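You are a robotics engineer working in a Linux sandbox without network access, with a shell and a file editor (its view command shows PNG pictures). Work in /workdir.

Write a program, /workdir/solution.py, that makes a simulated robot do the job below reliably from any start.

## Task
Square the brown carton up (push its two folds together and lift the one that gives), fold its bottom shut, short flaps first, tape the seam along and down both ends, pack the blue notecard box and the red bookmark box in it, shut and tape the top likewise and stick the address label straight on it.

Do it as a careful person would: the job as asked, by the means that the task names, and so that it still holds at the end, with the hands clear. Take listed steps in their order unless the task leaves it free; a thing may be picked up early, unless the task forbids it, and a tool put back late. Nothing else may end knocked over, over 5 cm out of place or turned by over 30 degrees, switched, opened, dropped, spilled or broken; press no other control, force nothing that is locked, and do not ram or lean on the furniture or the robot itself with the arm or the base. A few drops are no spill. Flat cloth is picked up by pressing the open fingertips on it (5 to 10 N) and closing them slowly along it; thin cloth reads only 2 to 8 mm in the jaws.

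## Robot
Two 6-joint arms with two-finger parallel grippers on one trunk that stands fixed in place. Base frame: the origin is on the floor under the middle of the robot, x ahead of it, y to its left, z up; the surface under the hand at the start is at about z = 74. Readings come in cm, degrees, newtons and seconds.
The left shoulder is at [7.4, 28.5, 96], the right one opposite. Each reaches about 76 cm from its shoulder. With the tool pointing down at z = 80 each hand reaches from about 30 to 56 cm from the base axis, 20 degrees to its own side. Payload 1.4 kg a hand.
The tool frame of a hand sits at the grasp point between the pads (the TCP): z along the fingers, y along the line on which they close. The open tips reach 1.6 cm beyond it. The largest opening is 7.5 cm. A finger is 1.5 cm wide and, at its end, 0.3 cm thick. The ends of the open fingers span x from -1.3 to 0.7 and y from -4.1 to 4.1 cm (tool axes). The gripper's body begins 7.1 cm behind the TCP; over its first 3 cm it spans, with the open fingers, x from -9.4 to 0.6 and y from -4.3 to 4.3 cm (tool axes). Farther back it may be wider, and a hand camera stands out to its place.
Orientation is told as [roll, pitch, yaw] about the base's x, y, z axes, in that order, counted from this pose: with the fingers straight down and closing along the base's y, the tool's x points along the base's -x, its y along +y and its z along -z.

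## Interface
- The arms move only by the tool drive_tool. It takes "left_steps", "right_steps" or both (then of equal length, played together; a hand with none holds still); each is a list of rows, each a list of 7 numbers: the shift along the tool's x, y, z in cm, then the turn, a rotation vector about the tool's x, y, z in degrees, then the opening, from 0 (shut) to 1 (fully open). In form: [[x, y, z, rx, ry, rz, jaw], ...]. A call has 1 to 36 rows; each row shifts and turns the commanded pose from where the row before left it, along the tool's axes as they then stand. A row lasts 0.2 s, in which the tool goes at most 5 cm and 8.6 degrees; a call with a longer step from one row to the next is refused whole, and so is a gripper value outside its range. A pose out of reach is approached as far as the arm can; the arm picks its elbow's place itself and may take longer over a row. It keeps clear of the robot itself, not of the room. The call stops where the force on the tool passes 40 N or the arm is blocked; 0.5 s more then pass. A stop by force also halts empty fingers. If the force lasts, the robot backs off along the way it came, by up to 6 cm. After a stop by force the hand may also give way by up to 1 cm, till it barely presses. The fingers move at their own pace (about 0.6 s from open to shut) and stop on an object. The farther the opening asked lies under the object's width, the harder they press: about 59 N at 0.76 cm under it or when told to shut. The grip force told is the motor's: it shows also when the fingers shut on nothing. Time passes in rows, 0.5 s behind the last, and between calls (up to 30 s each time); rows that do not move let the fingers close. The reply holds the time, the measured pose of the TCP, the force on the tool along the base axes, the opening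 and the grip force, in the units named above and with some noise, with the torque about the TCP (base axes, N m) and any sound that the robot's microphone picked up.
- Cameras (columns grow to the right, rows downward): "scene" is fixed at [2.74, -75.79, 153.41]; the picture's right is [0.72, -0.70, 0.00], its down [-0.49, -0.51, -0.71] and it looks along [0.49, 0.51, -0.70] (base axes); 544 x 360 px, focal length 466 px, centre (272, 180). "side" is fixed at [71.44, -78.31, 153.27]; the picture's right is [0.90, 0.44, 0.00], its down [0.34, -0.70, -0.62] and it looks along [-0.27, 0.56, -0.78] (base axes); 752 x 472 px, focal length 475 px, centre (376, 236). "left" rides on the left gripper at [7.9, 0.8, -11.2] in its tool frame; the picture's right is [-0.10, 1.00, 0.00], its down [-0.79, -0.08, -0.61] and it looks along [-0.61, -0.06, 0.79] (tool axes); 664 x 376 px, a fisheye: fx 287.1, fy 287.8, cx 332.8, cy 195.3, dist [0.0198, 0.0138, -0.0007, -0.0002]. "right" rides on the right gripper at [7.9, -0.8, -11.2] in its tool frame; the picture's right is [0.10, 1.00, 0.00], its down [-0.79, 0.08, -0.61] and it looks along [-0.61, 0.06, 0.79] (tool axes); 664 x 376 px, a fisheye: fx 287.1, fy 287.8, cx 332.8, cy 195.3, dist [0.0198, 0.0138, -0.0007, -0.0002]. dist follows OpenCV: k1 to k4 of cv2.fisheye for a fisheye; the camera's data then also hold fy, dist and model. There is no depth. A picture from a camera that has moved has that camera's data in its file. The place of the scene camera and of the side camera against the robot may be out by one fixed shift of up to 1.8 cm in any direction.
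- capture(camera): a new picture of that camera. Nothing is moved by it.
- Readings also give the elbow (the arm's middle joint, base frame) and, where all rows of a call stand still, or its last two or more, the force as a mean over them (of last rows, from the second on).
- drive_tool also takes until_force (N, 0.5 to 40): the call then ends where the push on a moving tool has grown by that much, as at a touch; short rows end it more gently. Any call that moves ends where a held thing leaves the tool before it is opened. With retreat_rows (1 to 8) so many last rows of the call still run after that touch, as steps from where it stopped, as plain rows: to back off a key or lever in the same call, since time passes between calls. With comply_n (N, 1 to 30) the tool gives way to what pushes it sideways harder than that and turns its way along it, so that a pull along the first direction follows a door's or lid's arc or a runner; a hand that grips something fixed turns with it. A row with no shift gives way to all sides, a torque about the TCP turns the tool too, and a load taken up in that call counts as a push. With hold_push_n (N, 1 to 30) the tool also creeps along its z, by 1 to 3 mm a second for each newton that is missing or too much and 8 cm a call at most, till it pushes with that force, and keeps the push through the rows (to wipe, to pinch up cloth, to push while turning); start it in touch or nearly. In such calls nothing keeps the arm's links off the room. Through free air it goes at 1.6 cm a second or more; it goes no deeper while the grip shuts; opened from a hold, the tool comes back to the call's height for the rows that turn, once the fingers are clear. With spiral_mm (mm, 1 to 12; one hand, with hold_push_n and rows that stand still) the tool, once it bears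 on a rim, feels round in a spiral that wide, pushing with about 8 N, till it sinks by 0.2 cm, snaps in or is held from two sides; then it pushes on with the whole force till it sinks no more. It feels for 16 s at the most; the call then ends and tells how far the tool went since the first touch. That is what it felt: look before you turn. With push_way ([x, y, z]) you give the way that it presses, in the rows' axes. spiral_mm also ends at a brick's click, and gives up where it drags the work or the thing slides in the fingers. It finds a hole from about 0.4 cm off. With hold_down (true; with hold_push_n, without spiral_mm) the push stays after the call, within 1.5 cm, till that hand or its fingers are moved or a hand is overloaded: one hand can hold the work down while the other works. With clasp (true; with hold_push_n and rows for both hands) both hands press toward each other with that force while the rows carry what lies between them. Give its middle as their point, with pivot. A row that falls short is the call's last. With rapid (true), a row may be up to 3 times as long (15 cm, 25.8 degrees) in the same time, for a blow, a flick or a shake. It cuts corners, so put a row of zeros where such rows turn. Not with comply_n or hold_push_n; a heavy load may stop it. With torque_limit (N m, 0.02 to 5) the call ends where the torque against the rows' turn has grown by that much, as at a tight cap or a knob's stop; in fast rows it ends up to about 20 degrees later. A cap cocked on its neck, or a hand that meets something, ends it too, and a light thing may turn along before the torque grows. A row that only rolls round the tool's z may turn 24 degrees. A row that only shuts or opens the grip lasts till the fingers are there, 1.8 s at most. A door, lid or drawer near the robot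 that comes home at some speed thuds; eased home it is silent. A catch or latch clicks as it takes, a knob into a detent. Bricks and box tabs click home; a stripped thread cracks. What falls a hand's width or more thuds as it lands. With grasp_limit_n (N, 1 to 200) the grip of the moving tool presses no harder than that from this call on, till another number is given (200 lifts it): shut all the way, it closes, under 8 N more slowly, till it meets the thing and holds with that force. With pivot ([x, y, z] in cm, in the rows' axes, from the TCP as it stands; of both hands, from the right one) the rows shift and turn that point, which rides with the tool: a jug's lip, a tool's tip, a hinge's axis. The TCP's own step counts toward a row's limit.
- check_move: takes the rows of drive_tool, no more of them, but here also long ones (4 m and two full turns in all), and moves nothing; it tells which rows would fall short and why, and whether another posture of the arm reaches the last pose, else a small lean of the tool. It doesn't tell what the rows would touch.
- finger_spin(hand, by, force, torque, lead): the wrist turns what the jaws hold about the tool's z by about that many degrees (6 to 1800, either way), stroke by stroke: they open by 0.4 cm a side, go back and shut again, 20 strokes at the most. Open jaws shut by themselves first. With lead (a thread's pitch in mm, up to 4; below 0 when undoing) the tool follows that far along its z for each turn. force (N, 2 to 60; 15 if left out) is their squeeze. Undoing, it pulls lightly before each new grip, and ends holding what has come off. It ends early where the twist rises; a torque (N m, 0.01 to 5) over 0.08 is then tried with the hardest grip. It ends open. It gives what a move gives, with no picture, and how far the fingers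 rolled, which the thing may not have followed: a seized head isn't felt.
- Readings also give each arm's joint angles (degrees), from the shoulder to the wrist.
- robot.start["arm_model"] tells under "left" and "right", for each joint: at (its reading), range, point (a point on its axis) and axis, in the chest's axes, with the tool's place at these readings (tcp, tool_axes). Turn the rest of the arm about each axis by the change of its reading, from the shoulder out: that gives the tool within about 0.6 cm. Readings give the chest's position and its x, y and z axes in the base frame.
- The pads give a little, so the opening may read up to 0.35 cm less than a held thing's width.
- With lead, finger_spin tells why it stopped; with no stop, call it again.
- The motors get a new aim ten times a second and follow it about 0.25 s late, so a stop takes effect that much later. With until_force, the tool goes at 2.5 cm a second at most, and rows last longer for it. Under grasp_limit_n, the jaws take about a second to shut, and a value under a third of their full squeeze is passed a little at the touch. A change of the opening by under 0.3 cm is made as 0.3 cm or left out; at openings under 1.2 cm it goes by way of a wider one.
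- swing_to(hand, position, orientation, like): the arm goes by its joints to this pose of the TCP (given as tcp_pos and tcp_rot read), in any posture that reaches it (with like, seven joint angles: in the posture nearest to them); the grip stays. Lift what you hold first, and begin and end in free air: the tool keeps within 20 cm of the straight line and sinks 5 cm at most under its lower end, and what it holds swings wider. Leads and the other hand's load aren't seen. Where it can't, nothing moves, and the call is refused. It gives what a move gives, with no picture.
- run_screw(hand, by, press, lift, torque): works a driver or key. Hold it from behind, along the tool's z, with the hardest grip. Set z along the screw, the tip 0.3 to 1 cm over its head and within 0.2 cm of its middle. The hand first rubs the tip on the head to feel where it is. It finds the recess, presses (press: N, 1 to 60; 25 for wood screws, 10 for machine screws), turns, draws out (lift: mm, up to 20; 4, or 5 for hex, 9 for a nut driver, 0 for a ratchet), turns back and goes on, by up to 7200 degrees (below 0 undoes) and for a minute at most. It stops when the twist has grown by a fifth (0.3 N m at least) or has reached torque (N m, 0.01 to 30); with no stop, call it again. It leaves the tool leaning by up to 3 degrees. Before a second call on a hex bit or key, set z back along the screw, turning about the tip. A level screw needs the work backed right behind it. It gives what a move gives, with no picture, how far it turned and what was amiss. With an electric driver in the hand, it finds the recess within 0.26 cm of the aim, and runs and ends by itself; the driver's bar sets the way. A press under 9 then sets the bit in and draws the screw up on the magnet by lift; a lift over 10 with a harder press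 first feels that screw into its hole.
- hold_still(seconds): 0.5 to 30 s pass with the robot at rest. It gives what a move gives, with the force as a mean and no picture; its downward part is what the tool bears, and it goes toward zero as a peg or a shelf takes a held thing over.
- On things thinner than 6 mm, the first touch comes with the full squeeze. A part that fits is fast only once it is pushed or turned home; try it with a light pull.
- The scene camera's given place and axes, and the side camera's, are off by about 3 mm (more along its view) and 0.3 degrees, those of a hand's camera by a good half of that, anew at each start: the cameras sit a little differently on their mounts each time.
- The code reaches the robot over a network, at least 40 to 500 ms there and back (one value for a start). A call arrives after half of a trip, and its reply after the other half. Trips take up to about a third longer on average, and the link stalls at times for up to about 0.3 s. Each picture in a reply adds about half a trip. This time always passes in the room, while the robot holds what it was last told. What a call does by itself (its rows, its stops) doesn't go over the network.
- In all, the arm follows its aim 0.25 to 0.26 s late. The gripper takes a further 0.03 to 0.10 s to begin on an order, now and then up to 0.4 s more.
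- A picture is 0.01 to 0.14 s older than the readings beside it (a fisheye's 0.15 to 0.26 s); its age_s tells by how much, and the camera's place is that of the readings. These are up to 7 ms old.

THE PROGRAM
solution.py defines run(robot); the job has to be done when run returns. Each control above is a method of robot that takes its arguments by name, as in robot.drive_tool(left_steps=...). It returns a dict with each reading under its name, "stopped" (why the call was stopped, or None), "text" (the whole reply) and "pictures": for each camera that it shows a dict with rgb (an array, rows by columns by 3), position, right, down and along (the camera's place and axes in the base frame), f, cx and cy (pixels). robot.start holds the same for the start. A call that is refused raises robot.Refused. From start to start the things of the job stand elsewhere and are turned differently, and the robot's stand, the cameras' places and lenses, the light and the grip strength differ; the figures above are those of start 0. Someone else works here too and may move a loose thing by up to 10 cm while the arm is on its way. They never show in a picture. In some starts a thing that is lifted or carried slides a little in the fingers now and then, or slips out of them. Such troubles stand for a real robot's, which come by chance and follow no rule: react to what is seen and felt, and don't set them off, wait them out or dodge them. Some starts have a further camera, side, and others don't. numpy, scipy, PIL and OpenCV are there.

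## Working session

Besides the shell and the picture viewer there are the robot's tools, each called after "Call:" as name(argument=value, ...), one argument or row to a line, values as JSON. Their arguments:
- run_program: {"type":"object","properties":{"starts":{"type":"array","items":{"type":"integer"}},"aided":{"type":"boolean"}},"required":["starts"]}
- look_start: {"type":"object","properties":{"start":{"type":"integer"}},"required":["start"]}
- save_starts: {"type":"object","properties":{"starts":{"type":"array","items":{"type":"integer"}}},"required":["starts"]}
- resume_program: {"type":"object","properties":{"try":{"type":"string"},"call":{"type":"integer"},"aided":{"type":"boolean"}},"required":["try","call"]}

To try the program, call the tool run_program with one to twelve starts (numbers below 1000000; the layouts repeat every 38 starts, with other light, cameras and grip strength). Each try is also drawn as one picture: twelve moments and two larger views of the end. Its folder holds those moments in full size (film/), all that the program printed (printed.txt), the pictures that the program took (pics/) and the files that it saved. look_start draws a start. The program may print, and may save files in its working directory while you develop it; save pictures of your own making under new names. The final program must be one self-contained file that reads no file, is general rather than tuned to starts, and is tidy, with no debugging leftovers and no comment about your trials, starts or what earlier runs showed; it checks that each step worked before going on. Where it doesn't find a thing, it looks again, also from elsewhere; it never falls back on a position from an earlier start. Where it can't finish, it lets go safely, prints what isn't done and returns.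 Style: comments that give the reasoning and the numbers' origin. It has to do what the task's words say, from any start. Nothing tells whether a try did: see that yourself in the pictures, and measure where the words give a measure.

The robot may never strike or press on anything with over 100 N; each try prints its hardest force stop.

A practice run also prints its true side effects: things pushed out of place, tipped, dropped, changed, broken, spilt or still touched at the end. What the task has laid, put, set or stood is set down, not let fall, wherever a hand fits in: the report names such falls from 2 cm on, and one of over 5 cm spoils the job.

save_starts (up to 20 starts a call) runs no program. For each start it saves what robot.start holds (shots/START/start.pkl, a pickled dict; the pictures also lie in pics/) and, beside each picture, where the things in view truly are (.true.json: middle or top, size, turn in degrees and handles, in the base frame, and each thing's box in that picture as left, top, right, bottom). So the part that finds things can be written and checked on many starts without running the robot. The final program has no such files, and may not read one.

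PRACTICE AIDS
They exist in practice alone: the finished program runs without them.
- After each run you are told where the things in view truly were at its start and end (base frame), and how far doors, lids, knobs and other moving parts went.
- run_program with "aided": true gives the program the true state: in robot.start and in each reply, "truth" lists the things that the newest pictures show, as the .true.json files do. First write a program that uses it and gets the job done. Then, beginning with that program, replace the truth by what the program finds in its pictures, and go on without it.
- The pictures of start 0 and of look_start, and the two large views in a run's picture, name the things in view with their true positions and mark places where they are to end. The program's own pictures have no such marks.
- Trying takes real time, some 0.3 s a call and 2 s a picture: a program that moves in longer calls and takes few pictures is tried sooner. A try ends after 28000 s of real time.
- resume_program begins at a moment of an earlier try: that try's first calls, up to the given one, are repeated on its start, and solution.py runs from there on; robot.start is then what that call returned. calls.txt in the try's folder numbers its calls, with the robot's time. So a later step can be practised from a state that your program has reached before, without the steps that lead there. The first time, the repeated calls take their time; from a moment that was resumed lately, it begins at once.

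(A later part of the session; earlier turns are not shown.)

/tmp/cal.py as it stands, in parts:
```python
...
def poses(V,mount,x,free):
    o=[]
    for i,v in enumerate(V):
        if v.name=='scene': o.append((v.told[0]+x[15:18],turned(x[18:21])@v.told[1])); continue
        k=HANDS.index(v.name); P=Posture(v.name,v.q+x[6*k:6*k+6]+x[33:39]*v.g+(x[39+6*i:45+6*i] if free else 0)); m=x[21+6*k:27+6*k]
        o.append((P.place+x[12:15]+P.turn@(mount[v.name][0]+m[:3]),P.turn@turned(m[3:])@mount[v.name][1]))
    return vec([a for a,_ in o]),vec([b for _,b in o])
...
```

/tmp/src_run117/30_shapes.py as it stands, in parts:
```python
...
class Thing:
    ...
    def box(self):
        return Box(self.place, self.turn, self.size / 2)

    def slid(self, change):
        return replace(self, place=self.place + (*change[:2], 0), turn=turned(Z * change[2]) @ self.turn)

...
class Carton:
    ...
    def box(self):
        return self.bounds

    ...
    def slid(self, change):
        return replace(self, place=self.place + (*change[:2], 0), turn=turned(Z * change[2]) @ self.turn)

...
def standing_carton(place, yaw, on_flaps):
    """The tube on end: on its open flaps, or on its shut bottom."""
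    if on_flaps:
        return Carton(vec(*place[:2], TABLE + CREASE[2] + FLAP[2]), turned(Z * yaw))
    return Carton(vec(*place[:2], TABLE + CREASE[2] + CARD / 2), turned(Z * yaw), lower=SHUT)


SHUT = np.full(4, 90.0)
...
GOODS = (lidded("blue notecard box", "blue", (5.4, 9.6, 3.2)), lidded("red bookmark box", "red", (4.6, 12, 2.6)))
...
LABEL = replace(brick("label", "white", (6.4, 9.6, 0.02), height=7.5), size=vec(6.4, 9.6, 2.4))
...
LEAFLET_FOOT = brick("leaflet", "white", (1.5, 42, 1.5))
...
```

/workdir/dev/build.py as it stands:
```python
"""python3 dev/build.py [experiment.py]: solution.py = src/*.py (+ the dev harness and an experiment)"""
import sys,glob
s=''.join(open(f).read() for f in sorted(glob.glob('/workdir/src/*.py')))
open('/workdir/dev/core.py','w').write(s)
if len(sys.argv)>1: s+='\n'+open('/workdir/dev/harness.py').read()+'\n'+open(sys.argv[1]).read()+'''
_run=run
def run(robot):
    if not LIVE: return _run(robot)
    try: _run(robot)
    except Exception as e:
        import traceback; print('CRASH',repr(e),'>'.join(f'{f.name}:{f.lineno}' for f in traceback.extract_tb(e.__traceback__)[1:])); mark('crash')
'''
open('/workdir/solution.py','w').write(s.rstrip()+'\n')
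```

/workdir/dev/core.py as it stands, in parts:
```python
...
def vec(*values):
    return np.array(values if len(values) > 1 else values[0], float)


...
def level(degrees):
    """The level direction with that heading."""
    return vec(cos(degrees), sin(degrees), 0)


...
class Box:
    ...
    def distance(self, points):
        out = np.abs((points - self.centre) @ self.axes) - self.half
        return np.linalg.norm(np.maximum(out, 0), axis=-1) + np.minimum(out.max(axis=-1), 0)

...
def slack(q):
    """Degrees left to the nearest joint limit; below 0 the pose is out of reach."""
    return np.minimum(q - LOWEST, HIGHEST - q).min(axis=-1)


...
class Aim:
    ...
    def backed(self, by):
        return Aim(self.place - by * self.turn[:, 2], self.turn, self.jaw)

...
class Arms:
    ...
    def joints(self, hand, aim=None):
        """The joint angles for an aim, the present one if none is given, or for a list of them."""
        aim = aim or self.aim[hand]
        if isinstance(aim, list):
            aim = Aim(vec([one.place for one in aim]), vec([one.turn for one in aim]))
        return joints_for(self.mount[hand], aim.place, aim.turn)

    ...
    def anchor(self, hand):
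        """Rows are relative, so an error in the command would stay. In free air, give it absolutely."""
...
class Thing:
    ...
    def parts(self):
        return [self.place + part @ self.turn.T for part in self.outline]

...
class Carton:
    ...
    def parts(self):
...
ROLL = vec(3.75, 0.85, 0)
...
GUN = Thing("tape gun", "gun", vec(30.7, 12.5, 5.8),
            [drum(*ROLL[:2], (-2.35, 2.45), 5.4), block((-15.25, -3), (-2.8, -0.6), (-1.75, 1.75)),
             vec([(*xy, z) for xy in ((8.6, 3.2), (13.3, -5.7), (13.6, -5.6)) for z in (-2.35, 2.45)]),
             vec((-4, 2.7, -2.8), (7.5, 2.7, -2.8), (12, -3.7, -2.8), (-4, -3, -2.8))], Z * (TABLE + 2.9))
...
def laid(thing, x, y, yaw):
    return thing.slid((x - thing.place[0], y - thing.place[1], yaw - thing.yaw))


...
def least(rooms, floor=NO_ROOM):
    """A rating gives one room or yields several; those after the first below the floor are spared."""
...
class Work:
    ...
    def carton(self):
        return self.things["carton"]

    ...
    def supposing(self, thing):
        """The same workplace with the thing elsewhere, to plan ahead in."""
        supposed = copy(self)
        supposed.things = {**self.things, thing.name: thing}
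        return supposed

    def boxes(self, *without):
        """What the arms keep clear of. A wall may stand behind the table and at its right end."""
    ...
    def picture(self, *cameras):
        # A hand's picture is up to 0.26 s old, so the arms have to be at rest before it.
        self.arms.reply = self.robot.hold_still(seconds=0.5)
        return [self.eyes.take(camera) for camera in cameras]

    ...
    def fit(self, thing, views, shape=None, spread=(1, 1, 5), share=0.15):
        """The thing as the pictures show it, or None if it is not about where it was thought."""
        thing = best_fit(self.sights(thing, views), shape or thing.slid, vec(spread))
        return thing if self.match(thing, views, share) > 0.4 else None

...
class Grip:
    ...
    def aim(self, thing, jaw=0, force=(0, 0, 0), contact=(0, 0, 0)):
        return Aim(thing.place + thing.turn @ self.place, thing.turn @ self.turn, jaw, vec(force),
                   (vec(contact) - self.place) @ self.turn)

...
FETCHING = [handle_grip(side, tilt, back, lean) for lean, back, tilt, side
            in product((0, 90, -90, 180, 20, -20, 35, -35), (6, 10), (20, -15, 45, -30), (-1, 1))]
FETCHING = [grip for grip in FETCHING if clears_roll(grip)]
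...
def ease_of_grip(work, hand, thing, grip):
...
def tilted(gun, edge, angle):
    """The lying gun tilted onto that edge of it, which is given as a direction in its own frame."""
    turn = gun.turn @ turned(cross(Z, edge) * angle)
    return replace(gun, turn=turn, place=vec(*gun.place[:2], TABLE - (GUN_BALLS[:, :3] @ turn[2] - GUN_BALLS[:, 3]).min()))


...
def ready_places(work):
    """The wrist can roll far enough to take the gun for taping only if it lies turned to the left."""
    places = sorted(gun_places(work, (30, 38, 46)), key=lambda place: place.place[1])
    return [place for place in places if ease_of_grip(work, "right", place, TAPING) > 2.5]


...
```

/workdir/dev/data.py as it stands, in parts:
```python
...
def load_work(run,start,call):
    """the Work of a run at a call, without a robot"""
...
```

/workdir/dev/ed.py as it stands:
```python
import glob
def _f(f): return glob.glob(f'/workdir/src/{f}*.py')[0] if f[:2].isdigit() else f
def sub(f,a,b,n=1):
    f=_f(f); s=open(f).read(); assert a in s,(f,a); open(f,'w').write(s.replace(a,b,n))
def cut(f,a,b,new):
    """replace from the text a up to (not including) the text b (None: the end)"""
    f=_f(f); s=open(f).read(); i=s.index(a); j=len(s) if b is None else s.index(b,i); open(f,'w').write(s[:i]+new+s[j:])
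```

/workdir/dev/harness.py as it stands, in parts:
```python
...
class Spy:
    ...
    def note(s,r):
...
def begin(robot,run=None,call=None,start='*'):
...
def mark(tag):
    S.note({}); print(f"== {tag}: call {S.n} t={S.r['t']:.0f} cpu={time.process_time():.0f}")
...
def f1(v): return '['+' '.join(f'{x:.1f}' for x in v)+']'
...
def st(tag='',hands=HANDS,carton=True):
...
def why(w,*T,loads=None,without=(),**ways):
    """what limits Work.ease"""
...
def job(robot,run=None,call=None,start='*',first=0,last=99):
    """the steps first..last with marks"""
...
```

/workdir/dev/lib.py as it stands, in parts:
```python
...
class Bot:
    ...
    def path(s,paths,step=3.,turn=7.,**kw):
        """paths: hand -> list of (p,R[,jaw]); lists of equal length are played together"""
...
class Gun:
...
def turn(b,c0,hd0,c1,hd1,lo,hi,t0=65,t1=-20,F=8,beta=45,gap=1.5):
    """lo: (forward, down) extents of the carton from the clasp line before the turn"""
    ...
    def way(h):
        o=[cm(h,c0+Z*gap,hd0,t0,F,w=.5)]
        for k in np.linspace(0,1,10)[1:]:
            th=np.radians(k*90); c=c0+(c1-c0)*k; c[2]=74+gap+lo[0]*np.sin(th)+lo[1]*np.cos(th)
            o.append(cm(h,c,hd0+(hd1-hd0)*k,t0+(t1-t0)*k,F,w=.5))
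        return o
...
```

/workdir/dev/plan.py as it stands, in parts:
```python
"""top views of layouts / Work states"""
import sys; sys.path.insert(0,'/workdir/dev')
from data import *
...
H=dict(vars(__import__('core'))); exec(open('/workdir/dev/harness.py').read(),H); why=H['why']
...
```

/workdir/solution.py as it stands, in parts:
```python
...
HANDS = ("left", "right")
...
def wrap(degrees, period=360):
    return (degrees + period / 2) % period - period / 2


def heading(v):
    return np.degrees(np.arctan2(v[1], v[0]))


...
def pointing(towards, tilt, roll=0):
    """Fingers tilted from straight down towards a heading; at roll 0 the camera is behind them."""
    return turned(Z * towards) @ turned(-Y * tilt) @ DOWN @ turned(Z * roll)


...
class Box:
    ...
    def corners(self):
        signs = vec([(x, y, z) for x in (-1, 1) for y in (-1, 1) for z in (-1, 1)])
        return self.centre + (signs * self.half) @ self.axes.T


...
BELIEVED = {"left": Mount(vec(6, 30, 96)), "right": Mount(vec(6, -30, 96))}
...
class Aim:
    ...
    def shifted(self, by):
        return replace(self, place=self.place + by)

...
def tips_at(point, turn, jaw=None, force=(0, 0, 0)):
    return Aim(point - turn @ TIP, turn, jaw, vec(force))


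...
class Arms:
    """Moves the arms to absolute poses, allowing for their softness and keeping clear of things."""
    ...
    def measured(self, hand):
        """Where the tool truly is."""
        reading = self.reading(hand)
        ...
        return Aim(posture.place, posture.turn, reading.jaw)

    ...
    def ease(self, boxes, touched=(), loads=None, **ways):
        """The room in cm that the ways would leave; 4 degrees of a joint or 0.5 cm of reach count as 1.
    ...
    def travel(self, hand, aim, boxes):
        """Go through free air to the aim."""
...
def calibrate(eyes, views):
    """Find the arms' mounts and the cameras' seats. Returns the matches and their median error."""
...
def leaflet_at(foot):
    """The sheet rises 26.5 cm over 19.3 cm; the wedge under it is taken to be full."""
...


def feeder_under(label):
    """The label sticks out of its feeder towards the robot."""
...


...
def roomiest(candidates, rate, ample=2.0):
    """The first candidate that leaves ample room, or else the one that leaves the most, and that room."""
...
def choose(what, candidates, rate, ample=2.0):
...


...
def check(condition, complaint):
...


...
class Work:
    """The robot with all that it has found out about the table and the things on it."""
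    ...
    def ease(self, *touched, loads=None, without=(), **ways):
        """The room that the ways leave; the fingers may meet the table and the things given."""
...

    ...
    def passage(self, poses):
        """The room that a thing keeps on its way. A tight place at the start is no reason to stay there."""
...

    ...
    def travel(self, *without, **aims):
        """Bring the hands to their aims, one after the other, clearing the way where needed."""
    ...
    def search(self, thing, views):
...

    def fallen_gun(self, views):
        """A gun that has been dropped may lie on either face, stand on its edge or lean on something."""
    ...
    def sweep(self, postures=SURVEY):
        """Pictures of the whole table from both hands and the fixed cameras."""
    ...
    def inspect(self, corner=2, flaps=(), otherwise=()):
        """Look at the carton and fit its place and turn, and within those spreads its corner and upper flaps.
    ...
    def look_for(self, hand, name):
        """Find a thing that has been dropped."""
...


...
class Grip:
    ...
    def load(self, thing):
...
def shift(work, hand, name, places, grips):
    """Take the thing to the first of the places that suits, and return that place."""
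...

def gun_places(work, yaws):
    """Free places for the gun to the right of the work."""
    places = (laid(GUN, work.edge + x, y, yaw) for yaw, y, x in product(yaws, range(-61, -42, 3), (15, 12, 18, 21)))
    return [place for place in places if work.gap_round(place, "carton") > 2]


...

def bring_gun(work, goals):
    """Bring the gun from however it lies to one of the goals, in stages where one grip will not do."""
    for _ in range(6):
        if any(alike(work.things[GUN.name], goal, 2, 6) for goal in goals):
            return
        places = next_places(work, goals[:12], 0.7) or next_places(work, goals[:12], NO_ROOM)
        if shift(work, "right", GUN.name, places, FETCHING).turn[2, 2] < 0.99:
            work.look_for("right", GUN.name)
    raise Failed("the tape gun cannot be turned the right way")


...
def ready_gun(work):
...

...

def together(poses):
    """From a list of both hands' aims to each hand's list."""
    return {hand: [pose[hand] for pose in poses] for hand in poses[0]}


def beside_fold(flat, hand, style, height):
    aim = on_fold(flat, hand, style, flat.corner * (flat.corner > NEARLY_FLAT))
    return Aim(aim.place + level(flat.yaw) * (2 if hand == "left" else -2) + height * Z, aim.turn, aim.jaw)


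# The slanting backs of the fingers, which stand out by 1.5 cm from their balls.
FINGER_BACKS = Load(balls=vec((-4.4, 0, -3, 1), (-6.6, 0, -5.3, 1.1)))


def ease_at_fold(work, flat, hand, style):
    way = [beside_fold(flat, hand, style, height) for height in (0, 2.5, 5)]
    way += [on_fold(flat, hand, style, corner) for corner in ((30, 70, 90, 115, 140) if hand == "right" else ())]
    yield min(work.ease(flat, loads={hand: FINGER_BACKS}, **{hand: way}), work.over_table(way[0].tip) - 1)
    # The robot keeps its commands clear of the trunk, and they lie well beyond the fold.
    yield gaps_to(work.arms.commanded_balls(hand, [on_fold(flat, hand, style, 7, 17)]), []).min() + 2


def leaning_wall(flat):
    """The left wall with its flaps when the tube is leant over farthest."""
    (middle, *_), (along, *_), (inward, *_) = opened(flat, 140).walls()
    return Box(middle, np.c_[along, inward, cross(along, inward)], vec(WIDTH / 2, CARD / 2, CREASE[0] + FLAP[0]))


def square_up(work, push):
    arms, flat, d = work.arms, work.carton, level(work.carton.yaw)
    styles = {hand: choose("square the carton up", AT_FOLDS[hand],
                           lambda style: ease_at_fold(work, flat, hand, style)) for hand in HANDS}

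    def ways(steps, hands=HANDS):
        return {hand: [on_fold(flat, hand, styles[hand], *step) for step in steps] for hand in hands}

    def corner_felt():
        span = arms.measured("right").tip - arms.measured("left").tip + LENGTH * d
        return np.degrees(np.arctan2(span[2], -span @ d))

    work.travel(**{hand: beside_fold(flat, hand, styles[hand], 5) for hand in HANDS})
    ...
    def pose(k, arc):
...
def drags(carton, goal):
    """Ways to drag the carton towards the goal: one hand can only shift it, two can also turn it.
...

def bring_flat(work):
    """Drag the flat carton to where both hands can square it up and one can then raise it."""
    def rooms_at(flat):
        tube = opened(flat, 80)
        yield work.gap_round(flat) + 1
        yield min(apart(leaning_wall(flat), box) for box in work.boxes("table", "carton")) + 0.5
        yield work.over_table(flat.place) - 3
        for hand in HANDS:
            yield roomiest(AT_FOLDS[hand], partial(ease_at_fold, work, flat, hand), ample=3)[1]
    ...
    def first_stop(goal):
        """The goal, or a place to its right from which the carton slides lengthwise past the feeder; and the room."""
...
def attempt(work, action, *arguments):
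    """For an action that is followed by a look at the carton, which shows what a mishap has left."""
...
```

```bash
cd /workdir && grep -n "drag(\|pressing(\|sliding(\|drags(" src/*.py | cut -c1-170; cat > dev/cover.py <<'E'
"""cover.py RUN START CALL: which fallen guns can be fetched"""
import sys; sys.path.insert(0,'/workdir/dev')
from plan import *
w=load_work(int(sys.argv[1]),sys.argv[2],int(sys.argv[3])); print(w.carton.place,w.edge); goals=ready_places(w)[:12]
P={'flat':lambda g:g,'flip':lambda g:tilted(g,Y,180),'nose':lambda g:tilted(g,level(39.5),90),'tail':lambda g:tilted(g,level(111.7),90)}
for name,f in P.items():
    for r,az in ((50,-30),(56,-30),(56,-12),(61,-25),(65,-25)):
        row=''
        for yaw in range(0,360,30):
            g=f(laid(GUN,0,0,yaw)); p=vec(7.4,-28.5,0)+r*level(az)-g.turn@ROLL; g=replace(g,place=vec(*p[:2],g.place[2])); v=w.supposing(g)
            if min(b.distance(np.concatenate(g.parts())).min() for b in w.boxes('table',GUN.name))<0: row+=' '; continue
            reached=slack(w.arms.joints('right',[k.aim(g) for k in FETCHING]))>0
            e=max([ease_of_grip(v,'right',g,FETCHING[k]) for k in np.flatnonzero(reached)],default=-9)
            d=''
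            if e<=-1 and 'gun_drags' in globals():
                try: d='d' if max(least(drag_room(v,c)) for c in gun_drags(v))>-1 else ''
                except Failed: pass
            row+='#' if e>0.7 else '+' if e>-1 else d or '.'
        print(name,r,az,f'|{row}|')
E
python3 dev/cover.py 113 181 290
```

```text
src/60_square.py:192:def pressing(carton, spots, force=0.0, before=None):
src/60_square.py:203:def sliding(carton, goal, share=1.0):
src/60_square.py:208:def drags(carton, goal):
src/60_square.py:213:    single = [(sliding(carton, goal), {"right": (np.zeros(3), pointing(20, tilt))}) for tilt in (10, 24)]
src/60_square.py:216:        way = sliding(carton, goal, share)
src/60_square.py:221:    return double + drags(carton, laid(carton, *goal.place[:2], carton.yaw))[:2]
src/60_square.py:224:def drag(work, goal):
src/60_square.py:230:        yield work.ease(carton, **together([pressing(pose, choice[1]) for pose in choice[0]]))
src/60_square.py:232:    way, spots = choose("drag the carton", drags(carton, goal), rate)
src/60_square.py:233:    work.travel(**{hand: aim.shifted(5 * Z) for hand, aim in pressing(carton, spots).items()})
src/60_square.py:235:    check(arms.move(step=0.6, **together([pressing(carton, spots, force) for force in (0, 6)])),
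src/60_square.py:237:    arms.move(step=1, **together([pressing(pose, spots, 6, before) for before, pose in zip(way, way[1:])]))
src/60_square.py:241:    arms.move(**{hand: [aim, aim.shifted(6 * Z)] for hand, aim in pressing(way[-1], spots).items()})
src/60_square.py:260:        return roomiest(stops, lambda stop: work.passage(sliding(flat, stop) + sliding(stop, goal)), ample=2.5)
src/60_square.py:275:        drag(work, first_stop(goal)[0])
src/65_flaps.py:69:                    in zip(sliding(found, goal), np.linspace(found.corner, 90 - (found.corner - 90) / 6, 7))])
src/75_turn.py:91:        yield from (room + 0.5 for room in rooms_to_clasp(work, sliding(work.carton, place)))
src/75_turn.py:93:    clasp(work, sliding(work.carton, choose_place(what, work.carton, spots, rooms_at)))
src/80_label.py:103:        yield work.passage(sliding(work.carton, goal))
src/90_job.py:129:        goal = closing_place(work, lambda place: [work.passage(sliding(found, place))], on_flaps)
[ 37.63 -18.67  86.2 ] 18.333333333333343
flat 50 -30 |###### #####|
flat 56 -30 |####+.# ####|
flat 56 -12 |            |
flat 61 -25 |#   .     # |
flat 65 -25 |##   ..   ##|
flip 50 -30 |#####.. .###|
flip 56 -30 |##.....  +##|
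flip 56 -12 |            |
flip 61 -25 |  .....  .##|
flip 65 -25 |  .....   ##|
nose 50 -30 |############|
nose 56 -30 |############|
nose 56 -12 |    ########|
nose 61 -25 |##   #######|
nose 65 -25 |###  ####+##|
tail 50 -30 |###### .####|
tail 56 -30 |######  .###|
tail 56 -12 |###     .###|
tail 61 -25 |######   ###|
tail 65 -25 |######   ###|
```

```bash
cd /workdir && grep -n "\bdrag\b\|\bdrags\b" src/*.py | cut -c1-170; sed -n 92,125p src/80_label.py; grep -n "pressing\|sliding\|drag" dev/harness.py dev/mock.py | cut -c1-120
```

```text
src/60_square.py:208:def drags(carton, goal):
src/60_square.py:209:    """Ways to drag the carton towards the goal: one hand can only shift it, two can also turn it.
src/60_square.py:221:    return double + drags(carton, laid(carton, *goal.place[:2], carton.yaw))[:2]
src/60_square.py:224:def drag(work, goal):
src/60_square.py:232:    way, spots = choose("drag the carton", drags(carton, goal), rate)
src/60_square.py:275:        drag(work, first_stop(goal)[0])
src/80_label.py:112:            attempt(work, drag, goal)
src/80_label.py:146:    """The pads grip so well that a wipe would drag the carton along, so the label is dabbed down."""
        return replace(grip, place=turn @ grip.place, turn=turn @ grip.turn)

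    return choose("bring the label down", map(twisted, (0, 3, -3, 6, -6, 10, -10)),
                  lambda one: slack(work.arms.joints("left", [sticking(work.carton, one, up) for up in (3, 2)])).min() - 1,
                  ample=3)


def clear_feeder(work):
    """Drag the carton, where needed, to where the label can be taken and brought to it."""
    def rate(goal):
        yield work.over_table(goal.box().corners()) + 2
        yield work.passage(sliding(work.carton, goal))
        yield label_style(work.supposing(goal))[1]

    for enough in (0.8, 0.4, 0):
        if (now := label_style(work)[1]) > enough:
            return
        spots = product(work.edge + np.arange(8, 28, 3), range(-34, -8, 4), (work.carton.yaw, 115, 100))
        goal, room = best_place(work.carton, spots, rate)
        if room > now + 0.4:
            attempt(work, drag, goal)
            work.inspect()


def stick_label(work):
    arms = work.arms
    label = work.things[LABEL.name]
    work.note(feeder_under(work.find(label, work.look_at("left", label.place, 25) + work.picture(*work.eyes.fixed))))
    clear_feeder(work)
    carton, ((style, slant), room) = work.carton, label_style(work)
    check(room > NO_ROOM, "there is no room to take the label")
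    (before, astride), (pinched, *lifted) = peeling(work.things[LABEL.name], style)
    work.rest("right")
    work.travel(left=before)
```

```bash
cd /workdir && PYTHONPATH=dev python3 - <<'E'
from ed import *
cut('60','def pressing(carton, spots','def drags(carton, goal)','')
cut('60','def drag(work, goal):','def bring_flat(work)','''def drag_carton(work, goal):
    drag(work, work.carton, drags(work.carton, goal), 6)


''')
sub('60','drag(work, first_stop(goal)[0])','drag_carton(work, first_stop(goal)[0])')
sub('80','attempt(work, drag, goal)','attempt(work, drag_carton, goal)')
sub('60','''    """Ways to drag the carton towards the goal: one hand can only shift it, two can also turn it.

    The pads' rubber touches only while the fingers tilt by under 30 degrees, and the pull adds a few.
    """
''','''    """Ways to drag the flat or the shut carton towards the goal: one hand can only shift it, two can also turn it."""
''')
cut('60','def together(poses):','def beside_fold','')
sub('50','def gun_places(work, yaws):','''def together(poses):
    """From a list of both hands' aims to each hand's list."""
    return {hand: [pose[hand] for pose in poses] for hand in poses[0]}


def sliding(thing, goal, share=1.0):
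    change = vec(*(goal.place - thing.place)[:2], wrap(goal.yaw - thing.yaw))
    return [thing.slid(k * change) for k in np.linspace(0, share, 7)]


def pressing(thing, spots, force=0.0, before=None):
    """Shut fingertips on spots on top of the thing. The table holds it back with half of their force."""
    aims, top = {}, thing.box().corners()[:, 2].max() - 0.2
    for hand, (spot, turn) in spots.items():
        point = thing.place + thing.turn @ spot
        pull = np.zeros(3) if before is None else point - before.place - before.turn @ spot
        pull = 0.5 * pull / max(np.linalg.norm(pull), 0.3)
        aims[hand] = tips_at(vec(*point[:2], top), turn, 0, force * (pull - Z))
    return aims


def drag(work, thing, choices, force):
    """Drag the thing over the table. Each choice is its way, and for each hand a spot on it and the hand's turn.

    The pads' rubber touches only while the fingers tilt by under 30 degrees, and the pull adds a few.
    """
    def rate(choice):
        yield work.passage(choice[0]) + 1
        yield work.ease(thing, **together([pressing(pose, choice[1]) for pose in choice[0]]))

    arms, (way, spots) = work.arms, choose(f"drag the {thing.name}", choices, rate)
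    work.travel(**{hand: aim.shifted(5 * Z) for hand, aim in pressing(thing, spots).items()})
    # Slowly, as the arms are stiff along their fingers and the thing may not lie quite flat.
    check(arms.move(step=0.6, **together([pressing(thing, spots, push) for push in (0, force)])),
          f"the {thing.name} does not lie flat")
    arms.move(step=1, **together([pressing(pose, spots, force, before) for before, pose in zip(way, way[1:])]))
    # Friction holds the soft arms back by a centimetre or two, which is added to their aims.
    arms.move(step=1, **{hand: arms.aim[hand].shifted((arms.aim[hand].tip - arms.measured(hand).tip) * (1, 1, 0))
                         for hand in spots})
    arms.move(**{hand: [aim, aim.shifted(6 * Z)] for hand, aim in pressing(way[-1], spots).items()})
    work.note(way[-1])


def gun_places(work, yaws):''')
sub('50','def bring_gun(work, goals):','''def draw_gun_in(work):
    """Drag a gun that has fallen with its handle out of reach, by the near side of its roll."""
    gun = work.things[GUN.name]
    out = heading(gun.place + gun.turn @ ROLL - BELIEVED["right"].place)
    spot = ROLL - 3.5 * level(out) @ gun.turn
    goals = [laid(gun, *place.place[:2], gun.yaw) for place in gun_places(work, [gun.yaw])]
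    goals = [goal for goal in sorted(goals, key=lambda goal: np.linalg.norm(goal.place - gun.place))
             if roomiest(FETCHING, partial(ease_of_grip, work, "right", goal))[1] > 2]
    # The push has to be well over the gun's weight, which adds to the table's hold on it.
    drag(work, gun, [(sliding(gun, goal), {"right": (spot, pointing(out, tilt))})
                     for tilt, goal in product((15, 22, 28), goals)], 12)


def bring_gun(work, goals):''')
sub('50','''        if shift(work, "right", GUN.name, places, FETCHING).turn[2, 2] < 0.99:
            work.look_for("right", GUN.name)
''','''        if not places:
            draw_gun_in(work)
        if not places or shift(work, "right", GUN.name, places, FETCHING).turn[2, 2] < 0.99:
            work.look_for("right", GUN.name)
''')
E
cat >> dev/harness.py <<'E'
def resurvey(robot,n,layout,carton,gun):
    """a Work for a moment of a clean try"""
    pics={}
    for c in('scene','side','left','right'):
        try: r=robot.capture(camera=c); pics[c]=r['pictures'][c]; n+=1
        except robot.Refused: pass
    robot.start['pictures']=pics; w=begin(robot); S.n=n
    L=pickle.load(open('/workdir/dev/layouts.pkl','rb'))[layout]
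    lo,hi=np.array((L['edge'],-78,64.)),np.array((95.7,60,74)); w.table=Box((lo+hi)/2,np.eye(3),(hi-lo)/2)
    w.note(leaflet_at(laid(LEAFLET_FOOT,*L['leaf']))); w.note(laid(LABEL,*L['label'])); w.note(feeder_under(w.things['label'])); w.note(carton); w.note(gun)
    w.homes[GUN.name]=laid(GUN,*L['gun'])
    views=w.sweep(); print('cal',calibrate(w.eyes,views))
    for h in HANDS: w.arms.aim[h]=w.arms.measured(h)
    w.note(leaflet_at(w.search(LEAFLET_FOOT,views) or laid(LEAFLET_FOOT,*L['leaf'])))
    if carton.upper[2]<80:
        for g in GOODS: w.note(w.search(g,views))
    w.note(w.fallen_gun(views)); w.inspect(); gunst(); mark('resurveyed'); return w
def gunst(tag=''):
    g=W.things[GUN.name]; p=g.place+g.turn@ROLL; t=S.T.get('red tape gun',{})
    print(f'#{S.n} gun {tag}',f1(g.place),f'r{np.linalg.norm(p[:2]-(7.4,-28.5)):.0f} zz{g.turn[2,2]:.2f} yaw{g.yaw:.0f} true',t.get('centre'),t.get('yaw'))
def watch():
    mv=Arms.move
    def move(s,*a,**k):
        r=mv(s,*a,**k)
        if sys._getframe(1).f_code.co_name=='drag': st('drag','right',False); print('     tilt',round(np.degrees(np.arccos(-s.measured('right').turn[2,2]))),f1(s.measured('right').tip))
        return r
    Arms.move=move; lf=Work.look_for
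    def look(s,*a): r=lf(s,*a); gunst('looked'); return r
    Work.look_for=look
E
cat > x/e.py <<'E'
NOSIDE=()
def run(robot):
    c=replace(standing_carton((46.2,-14.5),129,False),upper=SHUT)
    w=resurvey(robot,698,12,c,laid(GUN,70,-42,125)); watch()
    try: ready_gun(w)
    except Failed as e: print('Failed',e)
    gunst('end')
E
python3 dev/build.py x/e.py; python3 -m pyflakes solution.py | grep -i "undefined" | head -5; sed -n 261,267p src/30_shapes.py
```

```text
def standing_carton(place, yaw, on_flaps):
    """The tube on end: on its open flaps, or on its shut bottom."""
    if on_flaps:
        return Carton(vec(*place[:2], TABLE + CREASE[2] + FLAP[2]), turned(Z * yaw))
    return Carton(vec(*place[:2], TABLE + CREASE[2] + CARD / 2), turned(Z * yaw), lower=SHUT)
python3.13: No module named pyflakes
```

Call:
resume_program(
  try="117_start164",
  call=698,
  aided=true,
)

```text
start 164: the program ran to its end; ended at 1630 s after 69 calls; force stops 0; side effects: none; picture: runs/118_start164/film.png
truly, at the start (base frame, cm): brown carton middle [50.4, -13.4, 74.2], turned -80.0 degrees; blue notecard box middle [43.4, 7.5, 75.6], turned -165.0 degrees; brown carton inside top [46.3, -14.1, 81.6], turned -80.0 degrees; red bookmark box middle [48.6, 22.7, 75.3], turned 41.0 degrees; address label middle [67.6, 11.2, 81.5], turned -121.0 degrees; brown carton left bottom flap middle [41.9, -11.5, 74.8], turned to 0.0 degrees (shut 90.0, open 0.0); brown carton front bottom flap middle [42.0, -14.8, 74.2], turned to 0.0 degrees (shut 90.0, open 0.0); brown carton back bottom flap middle [44.4, -29.1, 75.1], turned to 0.0 degrees (shut 90.0, open 0.0); brown carton left wall middle [49.9, -10.1, 74.8], turned to 2.0 degrees (shut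 90.0, open 0.0); brown carton right bottom flap middle [45.4, -32.2, 74.4], turned to -0.0 degrees (shut 90.0, open 0.0); brown carton back wall middle [52.8, -27.6, 75.1], turned to 178.0 degrees (shut 90.0, open 0.0); brown carton left top flap middle [57.9, -8.8, 74.8], turned to 0.0 degrees (shut 90.0, open 0.0); brown carton right wall middle [53.4, -30.9, 74.4], turned to 2.0 degrees (shut 90.0, open 0.0); brown carton front top flap middle [58.8, -11.9, 74.2], turned to 0.0 degrees (shut 90.0, open 0.0); brown carton back top flap middle [61.2, -26.2, 75.1], turned to 0.0 degrees (shut 90.0, open 0.0); brown carton right top flap middle [61.4, -29.5, 74.4], turned to -0.0 degrees (shut 90.0, open 0.0)
truly, at the end (base frame, cm): brown carton middle [51.8, -9.9, 79.0], turned -51.0 degrees; address label middle [67.6, 11.2, 81.5], turned -121.0 degrees; brown carton left top flap middle [41.8, -9.3, 83.4], turned to 90.0 degrees (shut 90.0, open 0.0); brown carton back top flap middle [43.4, -17.3, 83.8], turned to 90.3 degrees (shut 90.0, open 0.0); brown carton front top flap middle [49.0, -12.3, 83.8], turned to 90.3 degrees (shut 90.0, open 0.0); brown carton left wall middle [39.4, -6.5, 79.0], turned to 88.5 degrees (shut 90.0, open 0.0); brown carton back wall middle [40.6, -19.6, 79.0], turned to 91.5 degrees (shut 90.0, open 0.0); brown carton right top flap middle [50.6, -20.2, 83.4], turned to 90.0 degrees (shut 90.0, open 0.0); brown carton right wall middle [53.0, -23.0, 79.0], turned to 88.5 degrees (shut 90.0, open 0.0); label feeder middle [70.6, 9.4, 77.7], turned -121.0 degrees; red tape gun middle [70.8, -40.4, 76.9], turned 111.0 degrees
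truly, parts that move: brown carton left bottom flap turns from 90 (shut) to 0 (open) degrees: 0 at the start, -28.4 to 143 on the way, 89.7 at the end; brown carton front bottom flap turns from 90 (shut) to 0 (open) degrees: 0 at the start, -0.9 to 90.3 on the way, 90 at the end; brown carton back bottom flap turns from 90 (shut) to 0 (open) degrees: 0 at the start, -13 to 90.3 on the way, 90 at the end; brown carton left wall turns from 90 (shut) to 0 (open) degrees: 2 at the start, 2 to 103.4 on the way, 88.5 at the end; brown carton right bottom flap turns from 90 (shut) to 0 (open) degrees: -0 at the start, -0.6 to 146.2 on the way, 89.7 at the end; brown carton back wall turns from 90 (shut) to 0 (open) degrees: 178 at the start, 76.6 to 178 on the way, 91.5 at the end; brown carton left top flap turns from 90 (shut) to 0 (open) degrees: 0 at the start, -8.6 to 136.6 on the way, 90 at the end; brown carton right wall turns from 90 (shut) to 0 (open) degrees: 2 at the start, 2 to 103.4 on the way, 88.5 at the end
```

```bash
cd /workdir; cat runs/118_start164/log.txt; cat > /tmp/a.py <<'E'
import sys; sys.path.insert(0,'/workdir/dev')
from plan import *
X=H['states'](118,'164'); n=max(X); w=load_work(118,'164',n); print(n)
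gun=w.things[GUN.name]; out=heading(gun.place+gun.turn@ROLL-BELIEVED['right'].place); spot=ROLL-3.5*level(out)@gun.turn
goals=[laid(gun,*p.place[:2],gun.yaw) for p in gun_places(w,[gun.yaw])]
for g in goals: print(g.place.round(),round(roomiest(FETCHING,partial(ease_of_grip,w,'right',g))[1],1),round(w.passage(sliding(gun,g)),1),end='; ')
print()
for tilt in (15,22,28,32):
  for roll in (0,45,90,-45,-90):
    print(tilt,roll,why(w,without=[GUN.name],right=[pressing(gun,{'right':(spot,pointing(out,tilt,roll))})['right']]),round(w.ease(gun,right=pressing(gun,{'right':(spot,pointing(out,tilt,roll))})['right']),1))
E
python3 /tmp/a.py
```

```text
cal (2058, np.float64(0.027240030629141664))
#767 gun  [71.2 -40.0 76.9] r62 zz1.00 yaw111 true [70.8, -40.4, 76.9] 111.0
== resurveyed: call 767 t=1629 cpu=15
Failed the right hand cannot reach [ 65. -36.  86.]
#767 gun end [71.2 -40.0 76.9] r62 zz1.00 yaw111 true [70.8, -40.4, 76.9] 111.0
767
[ 49. -61.  77.] 3.1 4.7; [ 46. -61.  77.] 2.8 4.7; [ 52. -61.  77.] 2.1 4.7; [ 55. -61.  77.] 1.4 4.7; [ 49. -58.  77.] 3.1 6.0; [ 46. -58.  77.] 3.6 6.5; [ 52. -58.  77.] 3.1 5.5; [ 55. -58.  77.] 1.4 5.1; [ 49. -55.  77.] 3.6 5.8; [ 46. -55.  77.] 3.6 6.3; [ 52. -55.  77.] 3.1 5.4; [ 55. -55.  77.] 3.1 4.9; [ 49. -52.  77.] 3.6 5.7; [ 46. -52.  77.] 3.6 6.1; [ 52. -52.  77.] 2.2 5.3; [ 55. -52.  77.] 3.1 4.9; [ 49. -49.  77.] 3.6 5.6; [ 46. -49.  77.] 4.4 6.0; [ 52. -49.  77.] 3.2 5.2; [ 55. -49.  77.] 3.1 4.8; [ 49. -46.  77.] 3.6 4.8; [ 46. -46.  77.] 5.5 4.3; [ 52. -46.  77.] 3.6 5.2; [ 55. -46.  77.] 3.1 4.8; [ 49. -43.  77.] 3.7 2.0; [ 46. -43.  77.] 5.5 1.9; [ 52. -43.  77.] 3.6 3.0; [ 55. -43.  77.] 3.8 4.1; 
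15 0 rJ3=14@0:-0.3 rb17-carton@0:7.5 -5.3
15 45 rJ3=14@0:-0.3 rb17-carton@0:6.2 -5.3
15 90 rJ3=14@0:-0.3 rb17-carton@0:10.7 -5.3
15 -45 rJ3=14@0:-0.3 rb23-carton@0:9.8 -5.3
15 -90 rJ3=14@0:-0.3 rb25-carton@0:7.1 -5.3
22 0 rJ3=14@0:-0.3 rb17-carton@0:7.4 -5.3
22 45 rJ3=14@0:-0.3 rb17-carton@0:6.5 -5.3
22 90 rJ3=43@0:7.1 rb17-carton@0:10.4 3.4
22 -45 rJ3=14@0:-0.3 rb23-carton@0:11.0 -5.3
22 -90 rb25-carton@0:7.1 rJ3=44@0:7.2 3.6
28 0 rJ3=26@0:2.7 rb17-carton@0:7.5 0.6
28 45 rb17-carton@0:5.9 rJ3=41@0:6.4 2.8
28 90 rJ6=89@0:7.3 rb17-carton@0:9.2 7.3
28 -45 rJ3=41@0:6.5 rb23-carton@0:11.1 2.9
28 -90 rb25-carton@0:6.3 rJ6=-83@0:8.9 6.3
32 0 rb17-carton@0:6.8 rJ3=46@0:7.8 4.1
32 45 rb17-carton@0:5.0 rJ3=54@0:9.7 5.0
32 90 rJ6=89@0:7.3 rb17-carton@0:8.5 7.3
32 -45 rJ3=54@0:9.9 rb23-carton@0:10.5 6.4
32 -90 rb25-carton@0:5.9 rJ6=-83@0:8.9 5.9
```

```bash
cd /workdir && cat > x/e.py <<'E'
NOSIDE=()
def run(robot):
    robot.start['pictures']={c:robot.capture(camera=c)['pictures'][c] for c in('scene','side','left','right')}
    w=begin(robot,118,767,164); S.n=702; arms=w.arms
    for h in HANDS: arms.anchor(h)
    watch()
    for tilt,roll in((40,90),(28,90),(18,-90),(34,45),(36,0),(28,0)):
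        gun=w.things[GUN.name]; out=heading(gun.place+gun.turn@ROLL-BELIEVED['right'].place); spot=ROLL-3.0*level(out)@gun.turn
        print('== tilt',tilt,'roll',roll)
        try: drag(w,gun,[(sliding(gun,gun.slid((-3.5,-1.5,0))),{'right':(spot,pointing(out,tilt,roll))})],12)
        except Failed as e: print('Failed',e); continue
        arms.move(right=arms.aim['right'].backed(8).shifted(8*Z))
        w.note(w.fit(gun.slid((-2,-1,0)),w.picture('right','scene','side'),spread=(2,2,8)) or gun); gunst(); print('moved',f1(w.things[GUN.name].place-gun.place))
E
python3 dev/build.py x/e.py
```

```text
(no output)
```

Call:
resume_program(
  try="117_start164",
  call=698,
  aided=true,
)

```text
start 164: the program ran to its end; ended at 1623 s after 67 calls; force stops 0; side effects: none; picture: runs/119_start164/film.png
truly, at the start (base frame, cm): brown carton middle [50.4, -13.4, 74.2], turned -80.0 degrees; blue notecard box middle [43.4, 7.5, 75.6], turned -165.0 degrees; brown carton inside top [46.3, -14.1, 81.6], turned -80.0 degrees; red bookmark box middle [48.6, 22.7, 75.3], turned 41.0 degrees; address label middle [67.6, 11.2, 81.5], turned -121.0 degrees; brown carton left bottom flap middle [41.9, -11.5, 74.8], turned to 0.0 degrees (shut 90.0, open 0.0); brown carton front bottom flap middle [42.0, -14.8, 74.2], turned to 0.0 degrees (shut 90.0, open 0.0); brown carton back bottom flap middle [44.4, -29.1, 75.1], turned to 0.0 degrees (shut 90.0, open 0.0); brown carton left wall middle [49.9, -10.1, 74.8], turned to 2.0 degrees (shut 90.0, open 0.0); brown carton right bottom flap middle [45.4, -32.2, 74.4], turned to -0.0 degrees (shut 90.0, open 0.0); brown carton back wall middle [52.8, -27.6, 75.1], turned to 178.0 degrees (shut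 90.0, open 0.0); brown carton left top flap middle [57.9, -8.8, 74.8], turned to 0.0 degrees (shut 90.0, open 0.0); brown carton right wall middle [53.4, -30.9, 74.4], turned to 2.0 degrees (shut 90.0, open 0.0); brown carton front top flap middle [58.8, -11.9, 74.2], turned to 0.0 degrees (shut 90.0, open 0.0); brown carton back top flap middle [61.2, -26.2, 75.1], turned to 0.0 degrees (shut 90.0, open 0.0); brown carton right top flap middle [61.4, -29.5, 74.4], turned to -0.0 degrees (shut 90.0, open 0.0)
truly, at the end (base frame, cm): brown carton middle [51.5, -9.6, 79.0], turned -52.0 degrees; address label middle [67.6, 11.2, 81.5], turned -121.0 degrees; brown carton left top flap middle [41.5, -8.8, 83.4], turned to 90.0 degrees (shut 90.0, open 0.0); brown carton front top flap middle [48.6, -11.9, 83.8], turned to 90.3 degrees (shut 90.0, open 0.0); brown carton left wall middle [39.1, -5.9, 79.0], turned to 88.5 degrees (shut 90.0, open 0.0); brown carton back top flap middle [42.9, -16.8, 83.8], turned to 90.3 degrees (shut 90.0, open 0.0); red tape gun middle [55.3, -40.8, 76.9], turned 127.0 degrees; brown carton right top flap middle [50.0, -19.9, 83.4], turned to 90.0 degrees (shut 90.0, open 0.0); brown carton back wall middle [40.0, -19.0, 79.0], turned to 91.5 degrees (shut 90.0, open 0.0); brown carton right wall middle [52.3, -22.7, 79.0], turned to 88.5 degrees (shut 90.0, open 0.0); brown carton front bottom flap middle [48.6, -11.9, 74.2], turned to 90.0 degrees (shut 90.0, open 0.0); brown carton back bottom flap middle [42.9, -16.8, 74.2], turned to 90.0 degrees (shut 90.0, open 0.0); label feeder middle [70.6, 9.4, 77.7], turned -121.0 degrees
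truly, parts that move: brown carton left bottom flap turns from 90 (shut) to 0 (open) degrees: 0 at the start, 0 to 0 on the way, 0 at the end; brown carton front bottom flap turns from 90 (shut) to 0 (open) degrees: 0 at the start, 0 to 90 on the way, 90 at the end; brown carton back bottom flap turns from 90 (shut) to 0 (open) degrees: 0 at the start, 0 to 90 on the way, 90 at the end; brown carton left wall turns from 90 (shut) to 0 (open) degrees: 2 at the start, 2 to 88.5 on the way, 88.5 at the end; brown carton right bottom flap turns from 90 (shut) to 0 (open) degrees: -0 at the start, -0 to -0 on the way, -0 at the end; brown carton back wall turns from 90 (shut) to 0 (open) degrees: 178 at the start, 91.5 to 178 on the way, 91.5 at the end; brown carton left top flap turns from 90 (shut) to 0 (open) degrees: 0 at the start, 0 to 90 on the way, 90 at the end; brown carton right wall turns from 90 (shut) to 0 (open) degrees: 2 at the start, 2 to 88.5 on the way, 88.5 at the end
```

```bash
cd /workdir; cat runs/119_start164/log.txt
```

```text
== tilt 40 roll 90
#706 drag R e[-1.1 0.0 -0.4] F[3.2 0.4 -14.6] w0.0
     tilt 38 [65.0 -36.5 79.2]
#707 drag R e[-0.5 -0.1 -0.5] F[-5.0 -2.0 -12.2] w0.0
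     tilt 39 [62.1 -38.2 79.1]
#708 drag R e[-1.0 -0.3 -0.5] F[-2.7 -1.7 -14.1] w0.0
     tilt 38 [62.1 -38.2 79.1]
#709 drag R e[-0.0 0.2 -0.4] F[-1.0 -0.4 1.1] w0.0
     tilt 40 [62.6 -37.8 85.2]
#714 gun  [69.2 -39.9 76.9] r60 zz1.00 yaw125 true [68.8, -40.0, 76.9] 124.0
moved [-2.0 0.1 0.0]
== tilt 28 roll 90
#716 drag R e[-0.6 -0.1 -0.2] F[0.7 0.3 -12.8] w0.0
     tilt 27 [62.8 -37.1 79.4]
#717 drag R e[-1.1 -0.3 -0.6] F[-4.2 -1.6 -12.8] w0.0
     tilt 25 [58.8 -38.8 79.0]
#718 drag R e[-2.2 -0.7 -0.6] F[-1.5 -0.9 -15.5] w0.0
     tilt 23 [58.7 -38.8 79.0]
#719 drag R e[-0.0 -0.1 -0.6] F[-0.8 0.1 1.5] w0.0
     tilt 27 [59.8 -38.6 85.0]
#724 gun  [66.2 -38.8 76.9] r56 zz1.00 yaw138 true [65.8, -38.9, 76.9] 137.0
moved [-3.0 1.2 0.0]
== tilt 18 roll -90
#727 drag R e[-0.4 -0.1 -0.2] F[-0.4 0.1 -12.1] w0.0
     tilt 17 [59.5 -36.6 79.4]
#728 drag R e[-6.5 -0.7 -3.9] F[-2.8 -0.3 -6.3] w0.0
     tilt 5 [49.9 -38.7 75.7]
#729 drag R e[-15.1 -1.0 -5.6] F[5.8 -0.3 -7.2] w0.0
     tilt 16 [47.7 -38.3 74.0]
#730 drag R e[-0.0 -0.2 -0.5] F[-0.6 0.6 1.6] w0.0
     tilt 17 [56.3 -38.2 85.1]
#735 gun  [64.2 -38.0 76.9] r54 zz1.00 yaw142 true [63.9, -38.3, 76.9] 142.0
moved [-1.9 0.8 0.0]
== tilt 34 roll 45
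#737 drag R e[-0.0 -0.3 0.1] F[-0.2 0.5 -12.4] w0.0
     tilt 34 [57.7 -36.3 79.7]
#738 drag R e[-7.9 -0.2 -5.6] F[-2.1 -0.4 -4.1] w0.0
     tilt 17 [46.4 -37.7 74.0]
#739 drag R e[-15.7 -0.1 -5.7] F[6.6 0.4 -16.1] w0.0
     tilt 2 [46.5 -37.5 73.9]
#740 drag R e[-0.1 -0.4 -0.4] F[-0.7 0.5 1.4] w0.0
     tilt 34 [54.2 -37.9 85.2]
#745 gun  [61.4 -38.2 76.9] r51 zz1.00 yaw133 true [61.2, -38.4, 76.9] 133.0
moved [-2.8 -0.2 0.0]
== tilt 36 roll 0
#747 drag R e[-0.6 -0.8 -0.2] F[0.5 1.1 -13.0] w0.0
     tilt 35 [54.6 -36.5 79.4]
#748 drag R e[-9.0 -0.2 -5.6] F[-1.7 -0.1 -3.1] w0.0
     tilt 18 [42.8 -37.4 74.0]
#749 drag R e[-17.9 -0.3 -5.7] F[7.2 -0.5 -15.2] w0.0
     tilt 4 [42.8 -37.3 73.9]
#750 drag R e[-0.1 -0.3 -0.3] F[-0.6 0.5 1.3] w0.0
     tilt 36 [51.7 -37.5 85.3]
#755 gun  [58.3 -41.8 76.9] r50 zz1.00 yaw106 true [58.0, -41.9, 76.9] 106.0
moved [-3.1 -3.6 0.0]
== tilt 28 roll 0
#757 drag R e[-1.1 -0.5 -0.4] F[0.7 0.9 -12.7] w0.0
     tilt 26 [52.4 -38.5 79.2]
#758 drag R e[-1.5 -0.7 -0.5] F[-4.3 -1.1 -13.1] w0.0
     tilt 25 [48.5 -40.2 79.1]
#759 drag R e[-3.0 -1.4 -0.5] F[-2.2 -0.3 -15.8] w0.0
     tilt 22 [48.5 -40.1 79.1]
#760 drag R e[-0.0 -0.2 -0.3] F[-0.2 0.4 1.0] w0.0
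     tilt 27 [50.0 -39.7 85.3]
#765 gun  [55.5 -40.6 76.9] r46 zz1.00 yaw128 true [55.3, -40.8, 76.9] 127.0
moved [-2.8 1.2 0.0]
```

```bash
cd /workdir && PYTHONPATH=dev python3 - <<'E'
from ed import *
cut('50','def draw_gun_in(work):','def bring_gun(work, goals)','''def draw_gun_in(work):
    """Drag a gun that has fallen with its handle out of reach, by its roll."""
    gun = work.things[GUN.name]
    out = heading(gun.place + gun.turn @ ROLL - BELIEVED["right"].place)
    goals = [laid(gun, *place.place[:2], gun.yaw) for place in gun_places(work, [gun.yaw])]
    goals = [goal for goal in sorted(goals, key=lambda goal: np.linalg.norm(goal.place - gun.place))
             if roomiest(FETCHING, partial(ease_of_grip, work, "right", goal))[1] > 2]
    # Nearer the rim and more tilted, the fingers reach farther but hold less well.
    spots = [{"right": (ROLL - nearer * level(out) @ gun.turn, pointing(out, *how))}
             for nearer, *how in ((1, 22), (2, 27), (3.3, 27), (3.3, 31), (0, 45, 90))]
    # The push has to be well over the gun's weight, which adds to the table's hold on it.
    drag(work, gun, [(sliding(gun, goal), spot) for spot, goal in product(spots, goals)], 12)


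''')
sub('50','aim.shifted(5 * Z) for hand, aim in pressing(thing, spots).items()})','aim.backed(3).shifted(2.5 * Z) for hand, aim in pressing(thing, spots).items()})')
sub('50','''    arms.move(step=1, **{hand: arms.aim[hand].shifted((arms.aim[hand].tip - arms.measured(hand).tip) * (1, 1, 0))
                         for hand in spots})
''','''    lags = {hand: np.clip(arms.aim[hand].tip - arms.measured(hand).tip, -2.5, 2.5) * (1, 1, 0) for hand in spots}
    arms.move(step=1, **{hand: arms.aim[hand].shifted(lag) for hand, lag in lags.items()})
''')
sub('50','only while the fingers tilt by under 30 degrees, and the pull adds a few.','only while the fingers tilt by under 30 degrees, which the pull changes by a few.')
E
cat > x/e.py <<'E'
NOSIDE=()
def run(robot):
    robot.start['pictures']={c:robot.capture(camera=c)['pictures'][c] for c in('scene','side','left','right')}
    w=begin(robot,118,767,164); S.n=702; arms=w.arms
    for h in HANDS: arms.anchor(h)
    watch(); globals()['begin']=lambda *a:w
    job(robot,118,767,164,14,99)
E
python3 dev/build.py x/e.py
```

```text
(no output)
```

Call:
resume_program(
  try="117_start164",
  call=698,
  aided=true,
)

```text
start 164: the program ran to its end; ended at 1722 s after 137 calls; force stops 1, the hardest at 95 N; side effects: none; picture: runs/120_start164/film.png
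truly, at the start (base frame, cm): brown carton middle [50.4, -13.4, 74.2], turned -80.0 degrees; blue notecard box middle [43.4, 7.5, 75.6], turned -165.0 degrees; brown carton inside top [46.3, -14.1, 81.6], turned -80.0 degrees; red bookmark box middle [48.6, 22.7, 75.3], turned 41.0 degrees; address label middle [67.6, 11.2, 81.5], turned -121.0 degrees; brown carton left bottom flap middle [41.9, -11.5, 74.8], turned to 0.0 degrees (shut 90.0, open 0.0); brown carton front bottom flap middle [42.0, -14.8, 74.2], turned to 0.0 degrees (shut 90.0, open 0.0); brown carton back bottom flap middle [44.4, -29.1, 75.1], turned to 0.0 degrees (shut 90.0, open 0.0); brown carton left wall middle [49.9, -10.1, 74.8], turned to 2.0 degrees (shut 90.0, open 0.0); brown carton right bottom flap middle [45.4, -32.2, 74.4], turned to -0.0 degrees (shut 90.0, open 0.0); brown carton back wall middle [52.8, -27.6, 75.1], turned to 178.0 degrees (shut 90.0, open 0.0); brown carton left top flap middle [57.9, -8.8, 74.8], turned to 0.0 degrees (shut 90.0, open 0.0); brown carton right wall middle [53.4, -30.9, 74.4], turned to 2.0 degrees (shut 90.0, open 0.0); brown carton front top flap middle [58.8, -11.9, 74.2], turned to 0.0 degrees (shut 90.0, open 0.0); brown carton back top flap middle [61.2, -26.2, 75.1], turned to 0.0 degrees (shut 90.0, open 0.0); brown carton right top flap middle [61.4, -29.5, 74.4], turned to -0.0 degrees (shut 90.0, open 0.0)
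truly, at the end (base frame, cm): brown carton middle [51.8, -9.9, 79.0], turned -51.0 degrees; address label middle [43.2, -16.9, 84.0], turned -141.0 degrees; brown carton back wall middle [40.6, -19.6, 79.0], turned to 91.5 degrees (shut 90.0, open 0.0); brown carton back top flap middle [43.4, -17.3, 83.8], turned to 90.2 degrees (shut 90.0, open 0.0); brown carton back bottom flap middle [43.4, -17.3, 74.2], turned to 90.0 degrees (shut 90.0, open 0.0); brown carton right top flap middle [50.6, -20.2, 83.4], turned to 89.9 degrees (shut 90.0, open 0.0); brown carton left top flap middle [41.8, -9.3, 83.4], turned to 89.9 degrees (shut 90.0, open 0.0)
truly, parts that move: brown carton left bottom flap turns from 90 (shut) to 0 (open) degrees: 0 at the start, 0 to 0 on the way, 0 at the end; brown carton front bottom flap turns from 90 (shut) to 0 (open) degrees: 0 at the start, 0 to 90 on the way, 90 at the end; brown carton back bottom flap turns from 90 (shut) to 0 (open) degrees: 0 at the start, 0 to 90 on the way, 90 at the end; brown carton left wall turns from 90 (shut) to 0 (open) degrees: 2 at the start, 2 to 88.5 on the way, 88.5 at the end; brown carton right bottom flap turns from 90 (shut) to 0 (open) degrees: -0 at the start, -0 to 89.7 on the way, 89.7 at the end; brown carton back wall turns from 90 (shut) to 0 (open) degrees: 178 at the start, 91.5 to 178 on the way, 91.5 at the end; brown carton left top flap turns from 90 (shut) to 0 (open) degrees: 0 at the start, 0 to 90 on the way, 89.9 at the end; brown carton right wall turns from 90 (shut) to 0 (open) degrees: 2 at the start, 2 to 88.5 on the way, 88.5 at the end
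```

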